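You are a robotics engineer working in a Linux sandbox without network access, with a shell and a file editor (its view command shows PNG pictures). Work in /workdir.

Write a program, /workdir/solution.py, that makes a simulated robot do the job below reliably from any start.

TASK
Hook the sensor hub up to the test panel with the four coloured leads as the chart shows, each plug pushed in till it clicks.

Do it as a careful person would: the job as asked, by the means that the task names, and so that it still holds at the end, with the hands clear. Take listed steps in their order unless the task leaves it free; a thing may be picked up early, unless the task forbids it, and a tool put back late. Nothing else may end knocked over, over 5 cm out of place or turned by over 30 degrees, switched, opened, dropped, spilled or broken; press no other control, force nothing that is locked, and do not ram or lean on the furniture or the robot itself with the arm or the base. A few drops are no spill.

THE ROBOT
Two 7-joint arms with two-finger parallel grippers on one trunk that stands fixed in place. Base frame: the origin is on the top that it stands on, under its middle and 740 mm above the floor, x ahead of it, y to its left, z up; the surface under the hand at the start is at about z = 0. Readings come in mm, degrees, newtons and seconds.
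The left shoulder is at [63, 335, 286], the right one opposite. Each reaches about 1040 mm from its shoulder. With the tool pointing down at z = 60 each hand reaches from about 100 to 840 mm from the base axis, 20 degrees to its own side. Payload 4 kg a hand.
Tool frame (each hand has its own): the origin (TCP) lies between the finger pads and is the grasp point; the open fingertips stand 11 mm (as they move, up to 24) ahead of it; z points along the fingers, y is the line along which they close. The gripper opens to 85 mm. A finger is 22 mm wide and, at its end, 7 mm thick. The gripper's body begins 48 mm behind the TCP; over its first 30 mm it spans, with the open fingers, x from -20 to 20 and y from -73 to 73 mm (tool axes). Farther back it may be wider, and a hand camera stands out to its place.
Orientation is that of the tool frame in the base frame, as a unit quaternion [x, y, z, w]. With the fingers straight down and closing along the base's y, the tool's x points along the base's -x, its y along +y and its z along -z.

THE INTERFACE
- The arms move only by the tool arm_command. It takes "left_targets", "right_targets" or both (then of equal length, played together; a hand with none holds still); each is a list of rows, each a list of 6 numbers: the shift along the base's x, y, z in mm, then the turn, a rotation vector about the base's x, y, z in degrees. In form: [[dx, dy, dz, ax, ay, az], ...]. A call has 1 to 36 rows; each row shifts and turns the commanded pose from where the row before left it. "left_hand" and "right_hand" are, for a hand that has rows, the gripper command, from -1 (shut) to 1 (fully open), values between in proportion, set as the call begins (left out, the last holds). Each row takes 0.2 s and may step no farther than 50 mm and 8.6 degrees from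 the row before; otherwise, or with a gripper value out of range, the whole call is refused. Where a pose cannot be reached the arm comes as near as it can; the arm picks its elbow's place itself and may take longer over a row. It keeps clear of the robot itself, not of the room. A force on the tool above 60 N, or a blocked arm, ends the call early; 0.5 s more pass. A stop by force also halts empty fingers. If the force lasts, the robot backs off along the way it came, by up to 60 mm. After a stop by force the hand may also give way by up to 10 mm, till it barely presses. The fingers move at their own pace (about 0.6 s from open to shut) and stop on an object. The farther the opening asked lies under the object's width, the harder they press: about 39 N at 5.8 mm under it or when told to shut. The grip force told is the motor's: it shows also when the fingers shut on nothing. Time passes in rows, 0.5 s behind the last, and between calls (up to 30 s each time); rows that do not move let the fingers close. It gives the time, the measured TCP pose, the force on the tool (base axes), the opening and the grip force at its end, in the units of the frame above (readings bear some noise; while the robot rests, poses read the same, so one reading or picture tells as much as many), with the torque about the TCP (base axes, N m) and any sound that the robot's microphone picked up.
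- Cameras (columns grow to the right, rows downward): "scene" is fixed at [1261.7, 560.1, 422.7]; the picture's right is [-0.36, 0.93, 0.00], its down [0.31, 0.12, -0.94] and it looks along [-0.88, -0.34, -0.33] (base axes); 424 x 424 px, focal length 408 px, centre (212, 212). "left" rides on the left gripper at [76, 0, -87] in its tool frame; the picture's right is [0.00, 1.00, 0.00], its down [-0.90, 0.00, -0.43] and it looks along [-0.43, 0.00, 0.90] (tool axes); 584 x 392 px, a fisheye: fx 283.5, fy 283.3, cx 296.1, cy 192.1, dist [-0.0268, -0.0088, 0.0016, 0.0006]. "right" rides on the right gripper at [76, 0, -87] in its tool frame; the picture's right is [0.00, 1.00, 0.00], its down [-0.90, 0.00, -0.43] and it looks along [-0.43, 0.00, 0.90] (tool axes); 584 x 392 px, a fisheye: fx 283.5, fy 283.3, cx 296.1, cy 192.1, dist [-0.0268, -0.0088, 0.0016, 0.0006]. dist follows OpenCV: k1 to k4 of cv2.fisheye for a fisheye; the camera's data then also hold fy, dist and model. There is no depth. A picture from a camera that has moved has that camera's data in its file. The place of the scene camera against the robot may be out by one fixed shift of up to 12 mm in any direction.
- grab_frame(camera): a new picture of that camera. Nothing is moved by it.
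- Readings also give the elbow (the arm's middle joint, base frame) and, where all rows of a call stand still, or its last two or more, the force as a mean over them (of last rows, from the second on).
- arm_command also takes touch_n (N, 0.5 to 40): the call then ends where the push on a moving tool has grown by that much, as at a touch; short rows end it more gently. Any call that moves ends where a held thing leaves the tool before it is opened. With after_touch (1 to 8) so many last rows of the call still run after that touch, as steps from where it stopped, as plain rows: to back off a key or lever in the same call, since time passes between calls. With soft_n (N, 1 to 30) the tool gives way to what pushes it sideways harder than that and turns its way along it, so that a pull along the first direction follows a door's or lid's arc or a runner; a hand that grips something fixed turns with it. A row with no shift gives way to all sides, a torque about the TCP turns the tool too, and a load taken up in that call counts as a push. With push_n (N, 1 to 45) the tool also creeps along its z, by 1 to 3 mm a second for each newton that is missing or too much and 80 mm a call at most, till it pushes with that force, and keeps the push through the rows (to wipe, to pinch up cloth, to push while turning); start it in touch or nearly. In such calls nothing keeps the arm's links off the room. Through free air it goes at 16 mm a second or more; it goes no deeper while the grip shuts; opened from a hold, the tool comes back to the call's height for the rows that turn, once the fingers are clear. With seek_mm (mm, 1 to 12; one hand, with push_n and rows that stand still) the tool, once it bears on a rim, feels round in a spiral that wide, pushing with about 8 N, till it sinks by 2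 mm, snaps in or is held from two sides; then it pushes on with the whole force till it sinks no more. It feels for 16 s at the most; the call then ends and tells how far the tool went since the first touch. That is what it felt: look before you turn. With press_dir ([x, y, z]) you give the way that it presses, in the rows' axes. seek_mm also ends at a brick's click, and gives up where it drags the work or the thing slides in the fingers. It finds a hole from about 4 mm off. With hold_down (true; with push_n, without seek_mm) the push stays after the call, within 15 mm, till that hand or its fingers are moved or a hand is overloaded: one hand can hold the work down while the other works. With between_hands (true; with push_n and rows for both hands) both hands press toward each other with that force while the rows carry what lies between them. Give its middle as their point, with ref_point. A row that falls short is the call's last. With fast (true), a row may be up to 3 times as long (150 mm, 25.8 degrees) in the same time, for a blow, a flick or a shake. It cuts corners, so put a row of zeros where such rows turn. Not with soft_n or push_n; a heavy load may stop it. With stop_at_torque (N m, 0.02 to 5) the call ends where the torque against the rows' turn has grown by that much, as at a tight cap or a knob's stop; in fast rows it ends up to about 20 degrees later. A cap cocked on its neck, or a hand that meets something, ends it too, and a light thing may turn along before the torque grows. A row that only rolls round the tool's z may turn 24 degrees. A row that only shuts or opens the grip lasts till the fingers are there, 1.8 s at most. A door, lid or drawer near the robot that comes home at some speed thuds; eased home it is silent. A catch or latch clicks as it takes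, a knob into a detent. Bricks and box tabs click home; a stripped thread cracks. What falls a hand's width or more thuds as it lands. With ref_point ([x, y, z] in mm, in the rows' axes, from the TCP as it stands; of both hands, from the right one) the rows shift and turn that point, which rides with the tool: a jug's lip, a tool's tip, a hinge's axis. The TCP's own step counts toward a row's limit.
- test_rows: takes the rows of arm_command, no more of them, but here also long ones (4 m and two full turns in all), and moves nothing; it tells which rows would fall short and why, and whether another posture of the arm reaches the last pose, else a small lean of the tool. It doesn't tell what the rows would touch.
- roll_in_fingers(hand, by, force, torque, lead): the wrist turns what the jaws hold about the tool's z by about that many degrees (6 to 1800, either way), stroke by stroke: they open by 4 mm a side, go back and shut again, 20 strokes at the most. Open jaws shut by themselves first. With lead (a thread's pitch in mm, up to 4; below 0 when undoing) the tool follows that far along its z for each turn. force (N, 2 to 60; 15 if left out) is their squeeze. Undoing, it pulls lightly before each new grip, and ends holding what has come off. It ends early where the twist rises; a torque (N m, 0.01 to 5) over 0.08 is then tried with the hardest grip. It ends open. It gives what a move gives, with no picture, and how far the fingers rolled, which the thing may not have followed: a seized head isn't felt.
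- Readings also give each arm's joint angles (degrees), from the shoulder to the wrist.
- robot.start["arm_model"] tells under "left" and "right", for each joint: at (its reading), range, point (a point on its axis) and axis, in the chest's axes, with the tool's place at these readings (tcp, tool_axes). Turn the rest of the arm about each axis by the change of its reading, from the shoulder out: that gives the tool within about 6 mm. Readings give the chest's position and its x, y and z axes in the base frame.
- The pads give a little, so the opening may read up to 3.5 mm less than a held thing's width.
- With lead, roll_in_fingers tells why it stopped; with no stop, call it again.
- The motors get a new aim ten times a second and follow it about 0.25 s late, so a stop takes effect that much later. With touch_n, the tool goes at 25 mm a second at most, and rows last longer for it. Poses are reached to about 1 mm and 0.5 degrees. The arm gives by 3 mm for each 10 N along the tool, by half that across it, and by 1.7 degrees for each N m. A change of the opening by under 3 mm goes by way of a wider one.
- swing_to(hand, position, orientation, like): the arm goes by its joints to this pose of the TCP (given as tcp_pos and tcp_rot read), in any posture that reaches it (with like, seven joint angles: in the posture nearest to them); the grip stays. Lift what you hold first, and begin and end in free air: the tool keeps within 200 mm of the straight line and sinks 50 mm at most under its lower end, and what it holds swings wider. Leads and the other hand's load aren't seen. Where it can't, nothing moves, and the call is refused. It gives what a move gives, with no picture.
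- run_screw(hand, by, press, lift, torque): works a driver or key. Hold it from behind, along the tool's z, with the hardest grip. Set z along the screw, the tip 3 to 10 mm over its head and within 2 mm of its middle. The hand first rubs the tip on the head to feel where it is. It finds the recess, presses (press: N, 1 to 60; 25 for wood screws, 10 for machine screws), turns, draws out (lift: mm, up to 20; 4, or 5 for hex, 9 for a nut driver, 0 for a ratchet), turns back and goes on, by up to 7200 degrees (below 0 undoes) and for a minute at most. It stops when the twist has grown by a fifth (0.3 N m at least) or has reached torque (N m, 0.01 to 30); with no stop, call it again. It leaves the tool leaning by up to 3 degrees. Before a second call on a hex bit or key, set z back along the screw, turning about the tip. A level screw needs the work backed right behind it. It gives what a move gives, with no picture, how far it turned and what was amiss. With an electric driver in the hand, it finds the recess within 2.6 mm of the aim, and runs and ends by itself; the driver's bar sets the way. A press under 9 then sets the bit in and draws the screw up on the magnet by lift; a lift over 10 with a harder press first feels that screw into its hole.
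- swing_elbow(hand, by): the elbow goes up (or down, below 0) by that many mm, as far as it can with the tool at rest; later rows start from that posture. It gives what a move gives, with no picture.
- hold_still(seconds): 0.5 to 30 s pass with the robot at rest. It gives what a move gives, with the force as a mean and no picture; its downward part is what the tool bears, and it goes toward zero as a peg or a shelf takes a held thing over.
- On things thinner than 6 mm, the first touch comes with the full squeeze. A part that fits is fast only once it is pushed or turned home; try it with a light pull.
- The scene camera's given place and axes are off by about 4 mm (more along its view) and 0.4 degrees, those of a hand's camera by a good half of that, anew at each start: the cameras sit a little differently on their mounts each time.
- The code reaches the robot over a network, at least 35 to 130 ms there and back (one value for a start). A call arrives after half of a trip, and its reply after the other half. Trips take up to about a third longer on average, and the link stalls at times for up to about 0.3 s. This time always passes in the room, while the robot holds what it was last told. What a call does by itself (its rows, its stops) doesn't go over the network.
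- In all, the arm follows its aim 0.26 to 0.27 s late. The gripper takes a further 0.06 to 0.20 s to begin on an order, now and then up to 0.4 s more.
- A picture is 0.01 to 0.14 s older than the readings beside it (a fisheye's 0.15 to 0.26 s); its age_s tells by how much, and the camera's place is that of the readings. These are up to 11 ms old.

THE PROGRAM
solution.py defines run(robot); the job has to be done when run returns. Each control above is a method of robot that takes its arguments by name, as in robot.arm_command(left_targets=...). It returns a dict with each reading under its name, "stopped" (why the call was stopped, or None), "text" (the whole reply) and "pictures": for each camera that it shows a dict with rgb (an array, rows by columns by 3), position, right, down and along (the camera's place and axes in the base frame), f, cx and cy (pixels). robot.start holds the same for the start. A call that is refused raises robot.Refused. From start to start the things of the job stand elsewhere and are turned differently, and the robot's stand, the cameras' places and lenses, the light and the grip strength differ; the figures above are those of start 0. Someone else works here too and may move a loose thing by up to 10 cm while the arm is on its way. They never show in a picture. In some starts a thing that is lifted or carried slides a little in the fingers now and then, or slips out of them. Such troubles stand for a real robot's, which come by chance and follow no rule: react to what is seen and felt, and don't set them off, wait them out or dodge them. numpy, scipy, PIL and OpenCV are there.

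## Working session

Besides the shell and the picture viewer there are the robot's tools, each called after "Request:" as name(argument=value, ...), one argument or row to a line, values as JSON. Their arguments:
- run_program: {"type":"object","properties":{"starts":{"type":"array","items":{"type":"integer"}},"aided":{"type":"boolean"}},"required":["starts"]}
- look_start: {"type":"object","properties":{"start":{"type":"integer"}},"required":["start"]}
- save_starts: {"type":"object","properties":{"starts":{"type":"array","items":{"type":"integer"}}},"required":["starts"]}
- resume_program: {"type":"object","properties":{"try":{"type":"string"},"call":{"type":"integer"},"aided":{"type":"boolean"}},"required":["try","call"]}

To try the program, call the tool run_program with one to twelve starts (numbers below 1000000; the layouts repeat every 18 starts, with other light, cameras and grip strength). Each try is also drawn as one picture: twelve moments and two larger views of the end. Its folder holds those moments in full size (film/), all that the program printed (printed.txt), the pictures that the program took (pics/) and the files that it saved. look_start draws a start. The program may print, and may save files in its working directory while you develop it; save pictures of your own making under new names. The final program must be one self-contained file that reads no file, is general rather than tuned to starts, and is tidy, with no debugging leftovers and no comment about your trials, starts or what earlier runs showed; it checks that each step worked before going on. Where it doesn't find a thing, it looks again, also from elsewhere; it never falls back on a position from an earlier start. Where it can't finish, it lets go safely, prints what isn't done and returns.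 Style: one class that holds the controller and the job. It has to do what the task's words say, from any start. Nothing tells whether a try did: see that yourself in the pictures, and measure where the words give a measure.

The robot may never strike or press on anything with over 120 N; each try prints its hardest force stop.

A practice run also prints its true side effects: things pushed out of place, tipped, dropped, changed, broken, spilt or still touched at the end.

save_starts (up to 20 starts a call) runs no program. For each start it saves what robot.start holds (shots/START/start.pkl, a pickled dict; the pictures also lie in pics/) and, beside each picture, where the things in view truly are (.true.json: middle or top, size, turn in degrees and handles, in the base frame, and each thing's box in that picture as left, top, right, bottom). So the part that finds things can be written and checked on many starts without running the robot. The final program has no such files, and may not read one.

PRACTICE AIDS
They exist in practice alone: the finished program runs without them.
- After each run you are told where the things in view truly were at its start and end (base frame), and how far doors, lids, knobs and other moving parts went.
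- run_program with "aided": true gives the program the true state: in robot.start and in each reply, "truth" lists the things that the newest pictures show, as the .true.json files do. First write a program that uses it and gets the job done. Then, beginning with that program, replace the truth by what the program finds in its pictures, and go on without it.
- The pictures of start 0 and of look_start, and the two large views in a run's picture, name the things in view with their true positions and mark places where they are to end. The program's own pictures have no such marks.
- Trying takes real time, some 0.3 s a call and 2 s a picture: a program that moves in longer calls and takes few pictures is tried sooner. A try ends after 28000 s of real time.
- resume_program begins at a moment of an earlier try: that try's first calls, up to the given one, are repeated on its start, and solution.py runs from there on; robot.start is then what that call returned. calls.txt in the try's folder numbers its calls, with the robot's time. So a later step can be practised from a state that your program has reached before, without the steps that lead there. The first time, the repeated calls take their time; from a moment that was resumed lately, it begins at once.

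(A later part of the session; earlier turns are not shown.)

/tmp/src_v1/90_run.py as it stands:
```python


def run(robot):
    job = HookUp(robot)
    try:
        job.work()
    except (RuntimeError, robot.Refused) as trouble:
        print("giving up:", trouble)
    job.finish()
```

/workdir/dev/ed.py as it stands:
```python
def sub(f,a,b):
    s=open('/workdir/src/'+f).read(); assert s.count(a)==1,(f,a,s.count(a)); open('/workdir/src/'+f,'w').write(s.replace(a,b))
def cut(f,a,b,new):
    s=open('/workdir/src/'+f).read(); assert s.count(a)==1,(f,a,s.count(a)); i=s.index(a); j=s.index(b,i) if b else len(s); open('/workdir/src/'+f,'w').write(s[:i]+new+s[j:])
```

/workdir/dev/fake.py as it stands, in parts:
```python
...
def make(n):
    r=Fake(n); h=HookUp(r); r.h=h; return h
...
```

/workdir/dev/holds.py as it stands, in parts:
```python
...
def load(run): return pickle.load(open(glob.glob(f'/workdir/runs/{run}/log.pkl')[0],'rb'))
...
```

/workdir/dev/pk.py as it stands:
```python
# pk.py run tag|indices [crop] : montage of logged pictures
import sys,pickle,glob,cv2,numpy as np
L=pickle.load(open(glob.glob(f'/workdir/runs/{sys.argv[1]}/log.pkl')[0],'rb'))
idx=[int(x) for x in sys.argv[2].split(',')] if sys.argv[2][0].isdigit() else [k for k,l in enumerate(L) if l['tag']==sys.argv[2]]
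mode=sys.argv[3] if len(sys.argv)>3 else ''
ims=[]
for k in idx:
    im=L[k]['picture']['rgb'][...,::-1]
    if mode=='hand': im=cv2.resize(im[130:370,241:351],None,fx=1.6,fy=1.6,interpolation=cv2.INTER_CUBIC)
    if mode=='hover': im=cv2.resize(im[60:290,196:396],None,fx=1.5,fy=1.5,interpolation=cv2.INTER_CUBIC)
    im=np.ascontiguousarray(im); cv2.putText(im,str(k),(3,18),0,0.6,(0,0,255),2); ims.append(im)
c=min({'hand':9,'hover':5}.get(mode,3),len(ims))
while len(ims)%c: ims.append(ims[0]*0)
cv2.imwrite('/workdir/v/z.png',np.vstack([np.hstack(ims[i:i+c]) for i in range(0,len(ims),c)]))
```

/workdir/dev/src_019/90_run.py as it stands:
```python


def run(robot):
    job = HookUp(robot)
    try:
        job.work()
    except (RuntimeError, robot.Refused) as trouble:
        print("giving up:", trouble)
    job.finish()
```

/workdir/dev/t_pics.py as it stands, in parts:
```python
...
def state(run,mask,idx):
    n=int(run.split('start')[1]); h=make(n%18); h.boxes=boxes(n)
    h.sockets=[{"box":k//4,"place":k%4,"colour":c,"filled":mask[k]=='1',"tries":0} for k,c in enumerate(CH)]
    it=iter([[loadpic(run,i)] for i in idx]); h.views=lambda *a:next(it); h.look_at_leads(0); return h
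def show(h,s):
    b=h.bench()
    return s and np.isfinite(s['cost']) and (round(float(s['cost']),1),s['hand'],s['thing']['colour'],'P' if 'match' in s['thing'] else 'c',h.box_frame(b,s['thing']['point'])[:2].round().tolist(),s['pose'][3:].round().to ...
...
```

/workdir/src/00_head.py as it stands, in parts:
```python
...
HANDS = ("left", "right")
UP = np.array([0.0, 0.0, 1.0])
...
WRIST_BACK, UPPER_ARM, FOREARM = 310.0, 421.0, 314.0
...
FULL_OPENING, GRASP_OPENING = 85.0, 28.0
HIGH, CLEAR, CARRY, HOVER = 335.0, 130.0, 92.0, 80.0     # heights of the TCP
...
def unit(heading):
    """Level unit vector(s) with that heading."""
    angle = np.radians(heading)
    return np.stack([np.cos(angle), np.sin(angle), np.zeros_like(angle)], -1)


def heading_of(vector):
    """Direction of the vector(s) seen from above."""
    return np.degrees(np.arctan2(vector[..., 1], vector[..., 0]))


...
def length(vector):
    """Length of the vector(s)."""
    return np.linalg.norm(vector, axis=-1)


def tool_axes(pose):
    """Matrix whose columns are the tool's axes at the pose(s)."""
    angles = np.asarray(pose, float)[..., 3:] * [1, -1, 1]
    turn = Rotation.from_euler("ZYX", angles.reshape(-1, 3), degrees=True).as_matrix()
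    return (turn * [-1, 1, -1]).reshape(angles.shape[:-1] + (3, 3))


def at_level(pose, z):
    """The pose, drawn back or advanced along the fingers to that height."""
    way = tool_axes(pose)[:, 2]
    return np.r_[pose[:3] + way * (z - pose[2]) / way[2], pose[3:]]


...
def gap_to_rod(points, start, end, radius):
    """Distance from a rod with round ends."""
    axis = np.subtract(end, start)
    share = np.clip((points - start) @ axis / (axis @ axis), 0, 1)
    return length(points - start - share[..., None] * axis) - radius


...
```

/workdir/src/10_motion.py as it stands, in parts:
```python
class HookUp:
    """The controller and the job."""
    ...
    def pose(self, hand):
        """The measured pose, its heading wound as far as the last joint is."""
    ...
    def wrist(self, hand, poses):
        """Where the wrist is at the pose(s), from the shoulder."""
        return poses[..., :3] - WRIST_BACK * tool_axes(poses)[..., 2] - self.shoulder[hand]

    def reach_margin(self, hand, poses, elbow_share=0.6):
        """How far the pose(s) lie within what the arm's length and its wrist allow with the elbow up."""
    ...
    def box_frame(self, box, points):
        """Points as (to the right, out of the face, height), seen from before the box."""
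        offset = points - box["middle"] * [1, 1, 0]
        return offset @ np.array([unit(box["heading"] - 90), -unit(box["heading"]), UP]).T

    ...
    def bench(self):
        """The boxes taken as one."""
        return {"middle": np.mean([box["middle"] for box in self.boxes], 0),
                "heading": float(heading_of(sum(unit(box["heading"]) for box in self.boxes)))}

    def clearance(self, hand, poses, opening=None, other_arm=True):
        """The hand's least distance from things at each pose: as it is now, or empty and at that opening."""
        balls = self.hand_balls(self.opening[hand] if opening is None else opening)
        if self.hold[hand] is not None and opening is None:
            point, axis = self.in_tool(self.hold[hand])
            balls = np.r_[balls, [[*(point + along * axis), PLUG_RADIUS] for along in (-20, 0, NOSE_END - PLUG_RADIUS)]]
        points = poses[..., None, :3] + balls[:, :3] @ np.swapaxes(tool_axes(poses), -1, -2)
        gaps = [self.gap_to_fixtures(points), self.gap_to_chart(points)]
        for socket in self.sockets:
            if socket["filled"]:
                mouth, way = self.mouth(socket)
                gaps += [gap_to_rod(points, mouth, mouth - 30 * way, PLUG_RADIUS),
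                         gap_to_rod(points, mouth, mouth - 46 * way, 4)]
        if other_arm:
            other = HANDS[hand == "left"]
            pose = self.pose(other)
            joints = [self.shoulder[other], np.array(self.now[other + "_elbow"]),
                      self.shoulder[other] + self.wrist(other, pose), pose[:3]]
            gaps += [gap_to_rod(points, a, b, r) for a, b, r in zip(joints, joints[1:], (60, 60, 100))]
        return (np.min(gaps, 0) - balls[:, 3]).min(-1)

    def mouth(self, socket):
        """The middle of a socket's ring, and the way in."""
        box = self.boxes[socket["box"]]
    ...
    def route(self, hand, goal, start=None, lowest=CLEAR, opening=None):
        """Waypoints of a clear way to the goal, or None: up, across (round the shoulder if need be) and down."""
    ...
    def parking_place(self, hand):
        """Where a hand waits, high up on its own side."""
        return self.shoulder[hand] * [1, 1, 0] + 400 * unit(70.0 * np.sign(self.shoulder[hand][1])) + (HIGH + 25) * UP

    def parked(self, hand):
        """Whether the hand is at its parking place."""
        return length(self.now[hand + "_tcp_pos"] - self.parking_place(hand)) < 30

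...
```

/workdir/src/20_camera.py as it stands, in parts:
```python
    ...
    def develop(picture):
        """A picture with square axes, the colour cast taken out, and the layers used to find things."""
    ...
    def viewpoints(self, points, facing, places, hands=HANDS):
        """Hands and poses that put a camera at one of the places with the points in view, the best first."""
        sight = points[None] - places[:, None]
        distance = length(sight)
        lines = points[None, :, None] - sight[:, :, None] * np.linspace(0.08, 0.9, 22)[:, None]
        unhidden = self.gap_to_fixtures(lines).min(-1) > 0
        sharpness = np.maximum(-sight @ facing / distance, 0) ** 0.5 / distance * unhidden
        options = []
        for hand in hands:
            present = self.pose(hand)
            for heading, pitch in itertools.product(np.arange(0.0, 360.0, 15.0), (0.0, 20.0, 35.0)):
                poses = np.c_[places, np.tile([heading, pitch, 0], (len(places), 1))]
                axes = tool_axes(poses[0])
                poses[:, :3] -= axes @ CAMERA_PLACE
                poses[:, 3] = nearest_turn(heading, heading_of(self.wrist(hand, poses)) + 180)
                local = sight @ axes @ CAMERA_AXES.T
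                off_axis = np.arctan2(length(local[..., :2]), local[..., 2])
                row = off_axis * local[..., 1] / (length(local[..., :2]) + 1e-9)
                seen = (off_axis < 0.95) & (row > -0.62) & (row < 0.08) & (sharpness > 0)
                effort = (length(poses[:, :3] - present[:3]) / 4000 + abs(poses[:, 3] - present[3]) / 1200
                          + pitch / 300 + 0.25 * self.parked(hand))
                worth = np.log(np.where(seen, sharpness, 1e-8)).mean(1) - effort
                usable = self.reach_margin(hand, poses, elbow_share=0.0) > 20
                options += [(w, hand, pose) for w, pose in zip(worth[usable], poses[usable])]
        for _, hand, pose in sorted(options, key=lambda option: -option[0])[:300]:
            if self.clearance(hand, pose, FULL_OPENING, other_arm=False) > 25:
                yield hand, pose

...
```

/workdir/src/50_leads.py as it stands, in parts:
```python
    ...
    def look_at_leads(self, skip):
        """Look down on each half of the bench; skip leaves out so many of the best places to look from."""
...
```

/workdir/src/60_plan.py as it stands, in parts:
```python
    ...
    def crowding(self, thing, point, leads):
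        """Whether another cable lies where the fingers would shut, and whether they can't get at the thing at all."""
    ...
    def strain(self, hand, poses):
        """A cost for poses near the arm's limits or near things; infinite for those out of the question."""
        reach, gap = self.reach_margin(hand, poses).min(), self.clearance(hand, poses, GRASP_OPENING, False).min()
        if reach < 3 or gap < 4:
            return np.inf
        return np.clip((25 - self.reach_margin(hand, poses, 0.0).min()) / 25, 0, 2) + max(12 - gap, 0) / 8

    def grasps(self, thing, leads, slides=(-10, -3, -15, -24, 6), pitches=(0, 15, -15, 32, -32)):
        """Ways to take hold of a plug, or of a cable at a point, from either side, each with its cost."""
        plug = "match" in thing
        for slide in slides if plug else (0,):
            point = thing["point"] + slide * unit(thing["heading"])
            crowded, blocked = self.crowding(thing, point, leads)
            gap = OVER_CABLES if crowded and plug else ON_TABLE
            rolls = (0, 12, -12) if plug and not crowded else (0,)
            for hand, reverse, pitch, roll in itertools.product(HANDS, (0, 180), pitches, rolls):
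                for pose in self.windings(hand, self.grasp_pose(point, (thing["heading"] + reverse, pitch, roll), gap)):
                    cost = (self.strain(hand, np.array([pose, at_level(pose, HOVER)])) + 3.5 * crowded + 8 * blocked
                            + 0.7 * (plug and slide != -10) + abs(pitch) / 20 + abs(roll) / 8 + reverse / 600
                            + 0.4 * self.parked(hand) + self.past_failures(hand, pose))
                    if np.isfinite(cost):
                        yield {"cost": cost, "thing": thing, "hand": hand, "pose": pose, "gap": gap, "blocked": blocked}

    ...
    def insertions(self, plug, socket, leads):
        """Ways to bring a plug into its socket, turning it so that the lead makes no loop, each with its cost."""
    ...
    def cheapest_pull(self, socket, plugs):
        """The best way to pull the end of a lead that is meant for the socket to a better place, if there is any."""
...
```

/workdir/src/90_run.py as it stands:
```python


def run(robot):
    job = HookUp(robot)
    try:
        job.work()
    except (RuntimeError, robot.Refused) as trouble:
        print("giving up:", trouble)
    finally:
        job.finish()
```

```bash
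cd /workdir/dev; grep -n -E "PIC (3|4|5|30|31) " ../runs/022_start72016/log.txt | cut -c1-120; cat > /tmp/q3.py <<'E'
import sys; sys.path.insert(0,'/workdir/dev')
from t_pics import *
h=state('021_start72016','11011111',(458,465))
def setpose(hand,p):
    p=np.array(p,float); h.now[hand+'_tcp_pos']=list(p[:3]); h.now[hand+'_tcp_rot']=list(Rotation.from_matrix(tool_axes(p)).as_quat())
    w=h.wrist(hand,p); h.now[hand+'_joint angles'][6]=(p[3]-heading_of(w)-180)*h.wrist_sense[hand]
    d=length(w); a=(UPPER_ARM**2-FOREARM**2+d*d)/(2*d); u=w/d; n=UP-u*u[2]; n/=length(n); h.now[hand+'_elbow']=list(h.shoulder[hand]+a*u+np.sqrt(UPPER_ARM**2-a*a)*n)
setpose('right',[*h.parking_place('right'),110,0,0]); setpose('left',[193,-146,272,60,0,0]); print(h.now['right_elbow'],h.pose('left'))
for g in ([206.1,-335.1,80,168.7,0,0],[265.5,-349.5,80,180.7,-15,0]):
    g=np.array(g); P=np.array([at_level(g,z) for z in (25,80,105,130)])
    print(h.reach_margin('left',P).round(),h.clearance('left',P,28.).round(),h.clearance('left',P,28.,False).round(),h.route('left',g,opening=28.) is not None)
E
python3 /tmp/q3.py
```

```text
10: 945.6 #16 PIC 3 inspect right [438.6, -290.0, 142.4, 74.9, -0.3, 0.1]
15: 949.7 #20 PIC 4 look_at_leads right [445.6, -466.4, 273.5, 75.0, -0.2, -0.1]
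16: 963.0 #27 PIC 5 look_at_leads left [195.6, -148.2, 273.4, 60.1, 0.1, 0.2]
85:1317.8 #197 PIC 30 look_at_leads right [465.0, -560.3, 272.8, 194.8, -0.1, 0.1]
86:1326.9 #201 PIC 31 look_at_leads right [153.8, -47.4, 273.1, 405.1, 0.2, -0.1]
[np.float64(89.73139439210024), np.float64(-412.06108248314075), np.float64(697.6658384314178)] [ 193. -146.  272.   60.   -0.    0.]
[37. 31. 27. 22.] [ 10.   8.  -4. -11.] [ 10.   8.  -4. -11.] False
[24. 22. 19. 16.] [ 8.  8.  4. -4.] [8. 8. 9. 9.] False
```

```bash
cd /workdir/dev; python3 - <<'E'
from ed import *
f='10_motion.py'
cut(f,'''        if other_arm:
''','''        return (np.min(gaps, 0)''','''        other = HANDS[hand == "left"]
        shoulder = self.shoulder[other]
        if once_parked:
            joints = [shoulder, shoulder + (self.parking_place(other) - shoulder) * (0.2, 0.2, 0) + UPPER_ARM * UP]
        else:
            pose = self.pose(other)
            joints = [shoulder, np.array(self.now[other + "_elbow"]), shoulder + self.wrist(other, pose), pose[:3]]
        gaps += [gap_to_rod(points, a, b, r) for a, b, r in zip(joints, joints[1:], (60, 60, 100))]
''')
sub(f,'''opening=None, other_arm=True):
        """The hand's least distance from things at each pose: as it is now, or empty and at that opening."""''','''opening=None, once_parked=False):
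        """The hand's least distance from things at each pose: as it is now, or empty and at that opening;
        with the other arm where it is now, or where it will be once parked."""''')
sub('20_camera.py','FULL_OPENING, other_arm=False)','FULL_OPENING, once_parked=True)')
f='60_plan.py'
sub(f,'''        reach, gap = self.reach_margin(hand, poses).min(), self.clearance(hand, poses, GRASP_OPENING, False).min()
        if reach < 3 or gap < 4:
''','''        if self.reach_margin(hand, poses).min() < 3:
            return np.inf
        gap = self.clearance(hand, poses, GRASP_OPENING, once_parked=True).min()
        if gap < 4:
''')
sub(f,'''                    cost = (self.strain(hand, np.array([pose, at_level(pose, HOVER)])) + 3.5 * crowded + 8 * blocked
''','''                    descent = np.array([at_level(pose, CLEAR), at_level(pose, HOVER), pose])
                    cost = (self.strain(hand, descent) + 3.5 * crowded + 8 * blocked
''')
E
./build.sh dev/tail_r.py; cat > /tmp/q4.py <<'E'
import sys; sys.path.insert(0,'/workdir/dev')
from t_pics import *
import pickle
def redevelop(l):
    p=dict(l['picture']); p['cx']+=.5; p['cy']+=.5
    return HookUp.develop(p)
L=pickle.load(open('/workdir/runs/022_start72016/log.pkl','rb'))
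for idx in ((4,5),(9,10),(12,13),(21,22),(30,31)):
    h=make(16); l=L[idx[-1]]; h.boxes,h.sockets=l['boxes'],l['sockets']; it=iter([[redevelop(L[i])] for i in idx]); h.views=lambda *a:next(it); h.look_at_leads(0)
    so=h.sockets[2]; P=h.leads['green']['plugs']
    print(idx,[(h.box_frame(h.bench(),p['point'])[:2].round().tolist(),round(p['heading']),[tuple(map(int,h.crowding(p,p['point']+s*unit(p['heading']),h.leads))) for s in (-24,-15,-10,-3,6)]) for p in P])
    if P:
        print('  ins',show(h,min(h.insertions(P[0],so,h.leads),key=lambda o:o['cost'],default=None)))
        for o in sorted(h.grasps(P[0],h.leads),key=lambda o:o['cost'])[:1]: print('  grasp',show(h,o))
    print('  pull',show(h,h.cheapest_pull(so,P)))
E
python3 /tmp/q4.py;  python3 t_plan.py
```

```text
1433 solution.py
(4, 5) [([-82.0, 218.0], 169, [(1, 0), (1, 0), (1, 0), (1, 0), (1, 0)])]
  ins None
  grasp (5.1, 'right', 'green', 'P', [-82.0, 218.0], [169.0, 32.0, 0.0], '', False)
  pull (6.5, 'right', 'green', 'c', [62.0, 135.0], [158.0, 0.0, 0.0], [117.0, 112.0], False)
(9, 10) []
  pull (11.9, 'right', 'green', 'c', [152.0, 133.0], [249.0, 0.0, 0.0], [195.0, 91.0], False)
(12, 13) []
  pull (12.9, 'right', 'green', 'c', [156.0, 144.0], [258.0, 0.0, 0.0], [198.0, 101.0], False)
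(21, 22) []
  pull (12.5, 'right', 'green', 'c', [117.0, 139.0], [270.0, 0.0, 0.0], [172.0, 116.0], False)
(30, 31) [([-14.0, 175.0], 181, [(1, 0), (1, 0), (1, 0), (1, 0), (1, 0)])]
  ins None
  grasp (4.2, 'right', 'green', 'P', [-14.0, 175.0], [181.0, 15.0, 0.0], '', False)
  pull (6.3, 'right', 'green', 'P', [-14.0, 175.0], [181.0, 15.0, 0.0], [-70.0, 152.0], False)
 0 A  y r   0  0  0.2| y l   0  0  0.2| o r   0-12  1.5| o l   0 12  2.3| g r   0  0  0.2| g l   0  0  0.2| p ------------ | p l   0  0  0.4|  5 p [-2, 53] [78, 247] 2.8
 1 A2 y l   0  0  3.5| y l   0  0  0.2| o l   0  0  0.2| o ------------ | g l   0  0  0.2| g l   0  0  0.2| p l   0  0  0.2| p l   0  0  0.2|  13 o [4, 46] [-76, 240] 3.8
 2 B  y l   0 12  1.5| y rR  0  0  0.5| o l   0  0  0.4| o rR  0  0  3.8| g l  15  0  0.8| g rR  0  0  0.5| p l   0-12  1.5| p rR  0  0  0.5|  4 p [-195, 64]  1.5
 3 B  y l   0 12  1.5| y rR  0  0  0.5| o l   0  0  0.2| o rR  0  0  0.5| g l   0  0  0.2| g rR  0  0  0.5| p ------------ | p rR  0  0  0.5|  5 p [1, 25] [150, 174] 5.9
 4 B  y l   0  0  0.2| y rR  0  0  0.5| o ------------ | o rR  0  0  0.5| g l  15 12  2.3| g rR  0  0  0.5| p ------------ | p rR  0-12  2.6|  15 o [-244, 22] [-138, 128] 2.4
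 5 C  y lR  0  0  0.5| y r   0-12  1.6| o lR  0  0  0.5| o r   0  0  0.2| g lR  0  0  0.5| g r   0-12  1.5| p lR  0  0  3.8| p r   0  0  0.2|  3 g [-202, 138]  0.5
 6 A  y r   0  0  0.2| y l   0  0  0.2| o r   0  0  0.2| o l   0  0  3.5| g r   0  0  3.5| g l   0  0  0.2| p l  15-12  2.7| p l   0  0  0.4|  3 p [-171, 44]  2.7
 7 B  y l   0 12  1.5| y rR  0  0  0.5| o l   0  0  1.1| o rR  0  0  0.5| g l  15  0  1.1| g rR  0  0  0.5| p l   0-12  2.2| p rR  0  0  0.5|  3 p [-156, 49]  2.2
 8 A2 y l   0  0  0.2| y l  15  0  0.8| o l   0  0  0.2| o l   0 12  3.9| g l   0  0  0.2| g l   0  0  3.5| p l   0  0  0.2| p l   0  0  0.2|  4 p [-176, 131]  0.2
 9 B  y ------------ | y rR  0  0  0.5| o l   0  0  0.8| o rR  0  0  4.3| g l   0  0  0.2| g rR  0  0  0.5| p ------------ | p rR  0  0  0.5|  10 y [-202, 189] [-202, 129] 2.0
10 A2 y l   0  0  0.2| y l   0 12  1.5| o l   0  0  0.2| o l   0  0  3.5| g l   0  0  0.2| g l  15  0  0.8| p l   0-12  2.3| p l   0  0  0.2|  4 y [185, 57]  1.5
11 B  y ------------ | y rR  0  0  0.5| o l   0  0  0.2| o rR  0  0  0.5| g l   0  0  0.2| g rR  0  0  0.5| p l   0  0  0.2| p rR  0  0  0.5|  8 y [91, 218] [229, 160] 4.8
12 B  y l  15  0  1.3| y rR  0-12  1.8| o l   0  0  3.5| o rR  0  0  0.5| g l   0  0  0.2| g rR  0  0  0.5| p l  15-12  3.8| p rR  0  0  0.5|  3 p [-152, 39]  3.8
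13 C  y lR  0  0  0.5| y r   0 12  1.5| o lR  0  0  0.5| o r -15 12  4.4| g lR  0  0  0.5| g r   0  0  3.5| p lR  0  0  0.5| p r  15 12  2.9|  3 p [-197, 142]  0.5
14 B  y l   0  0  0.2| y rR  0  0  0.5| o l   0  0  0.2| o rR  0  0  0.5| g l   0  0  0.3| g rR  0  0  0.5| p l   0  0  0.2| p rR  0  0  0.5|  3 o [-172, 94]  0.2
15 B  y l   0  0  0.2| y rR  0  0  3.8| o l   0-12  1.5| o rR  0  0  0.5| g ------------ | g rR  0  0  0.5| p l   0  0  0.2| p rR  0  0  0.5|  14 o [-162, 69]  1.5
16 B  y l   0  0  3.5| y rR  0  0  0.5| o ------------ | o rR  0  0  0.5| g ------------ | g rR  0  0  0.5| p l  15  0  0.8| p rR  0  0  0.5|  8 o [-7, 52] [99, 158] 5.4
17 A2 y l   0  0  3.5| y l  15  0  0.9| o ------------ | o l   0  0  0.2| g l   0  0  0.2| g l  15  0  0.8| p l   0  0  0.2| p l   0  0  0.2|  11 o [1, 56] [149, 205] 3.4
```

```bash
cd /workdir/dev; python3 pk.py 022_start72016 9,10,12,13,21,22
```

```text
(no output)
```

View /workdir/v/z.png

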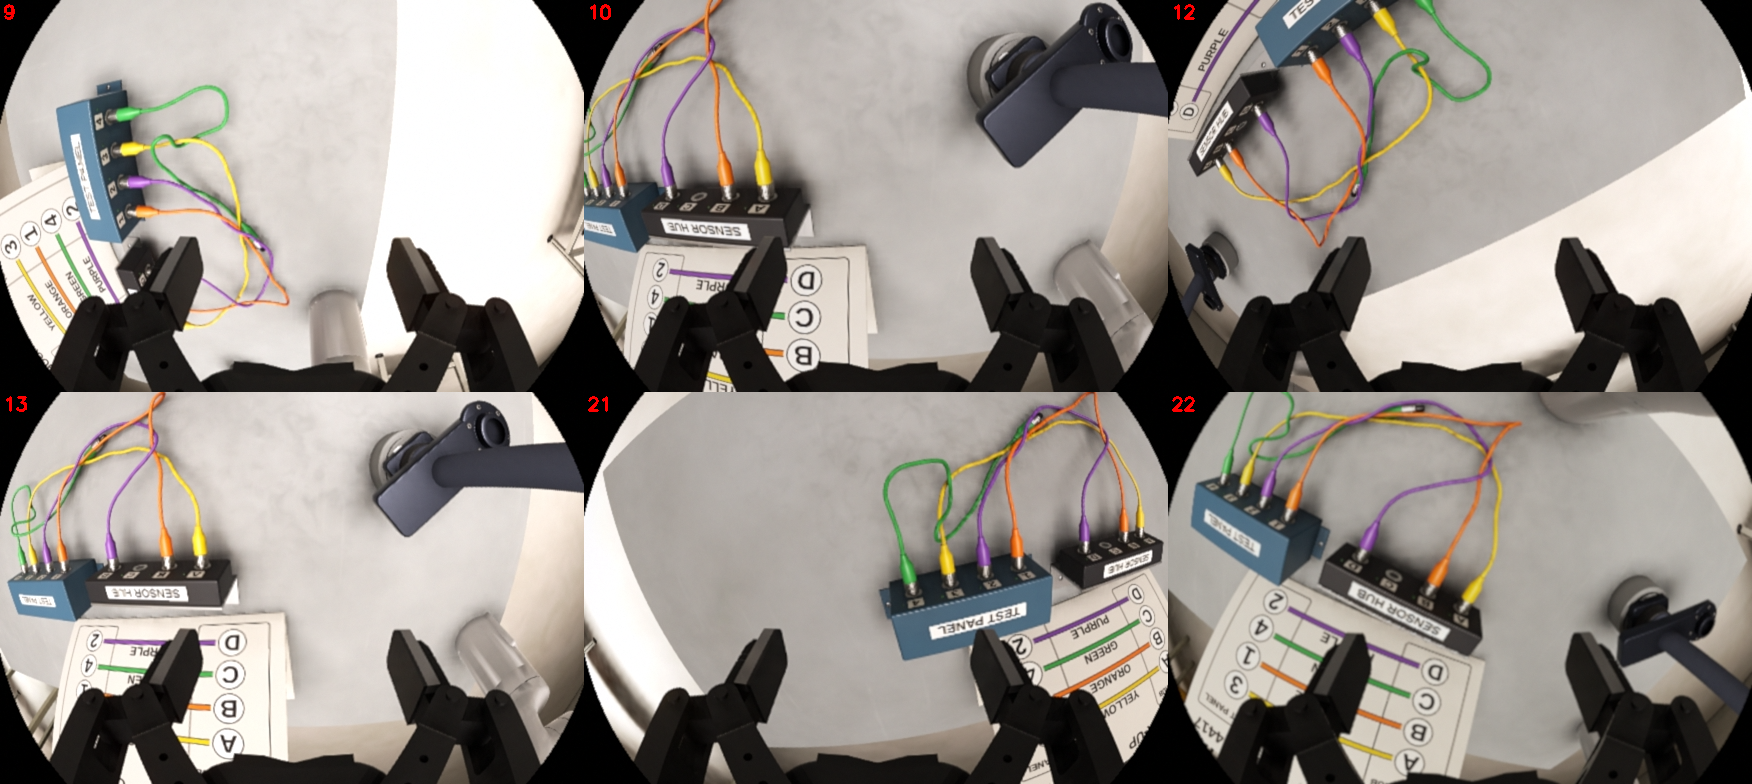

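```bash
cd /workdir; cp dev/solution_final_a.py solution.py; md5sum solution.py; cat dev/build.sh; wc -l src/*; ls runs
```

```text
eb0bb4f8a22b66a3f30d2447e17036de  solution.py
#!/bin/bash
# build.sh [tail file]
cd /workdir; cat src/[0-8]*.py ${1:-src/90_run.py} > solution.py; python3 -m py_compile solution.py && wc -l solution.py
  202 src/00_head.py
  292 src/10_motion.py
   97 src/20_camera.py
  107 src/30_boxes.py
   56 src/40_chart.py
  181 src/50_leads.py
  189 src/60_plan.py
  224 src/70_work.py
   10 src/90_run.py
 1358 total
002_start0
003_start0
004_start0
006_start0
007_start13
007_start24
007_start3
008_start13
008_start20
008_start26
008_start27
008_start4
008_start5
009_start13
009_start20
009_start26
010_start0
010_start14
011_start0
011_start1
011_start11
011_start12
011_start13
011_start14
011_start16
011_start17
011_start3
011_start4
011_start5
011_start9
012_start1
013_start1
013_start10
013_start12
013_start15
013_start2
013_start5
013_start6
013_start7
013_start8
013_start9
014_start8
015_start8
016_start8
017_start18
017_start19
017_start20
017_start21
017_start22
017_start24
017_start25
017_start26
017_start28
017_start29
017_start30
017_start33
018_start500021
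018_start500026
018_start700025
018_start700027
018_start900003
018_start900004
018_start900008
018_start900011
018_start900013
018_start900014
018_start900016
018_start900017
019_start41004
019_start41005
019_start41006
019_start41007
019_start41009
019_start41010
019_start41011
019_start41012
019_start41013
019_start41014
019_start41016
019_start41019
020_start0
020_start15
020_start33
020_start4
020_start5
020_start8
021_start72003
021_start72004
021_start72008
021_start72009
021_start72011
021_start72012
021_start72013
021_start72014
021_start72015
021_start72016
021_start72017
021_start72033
022_start72016
```

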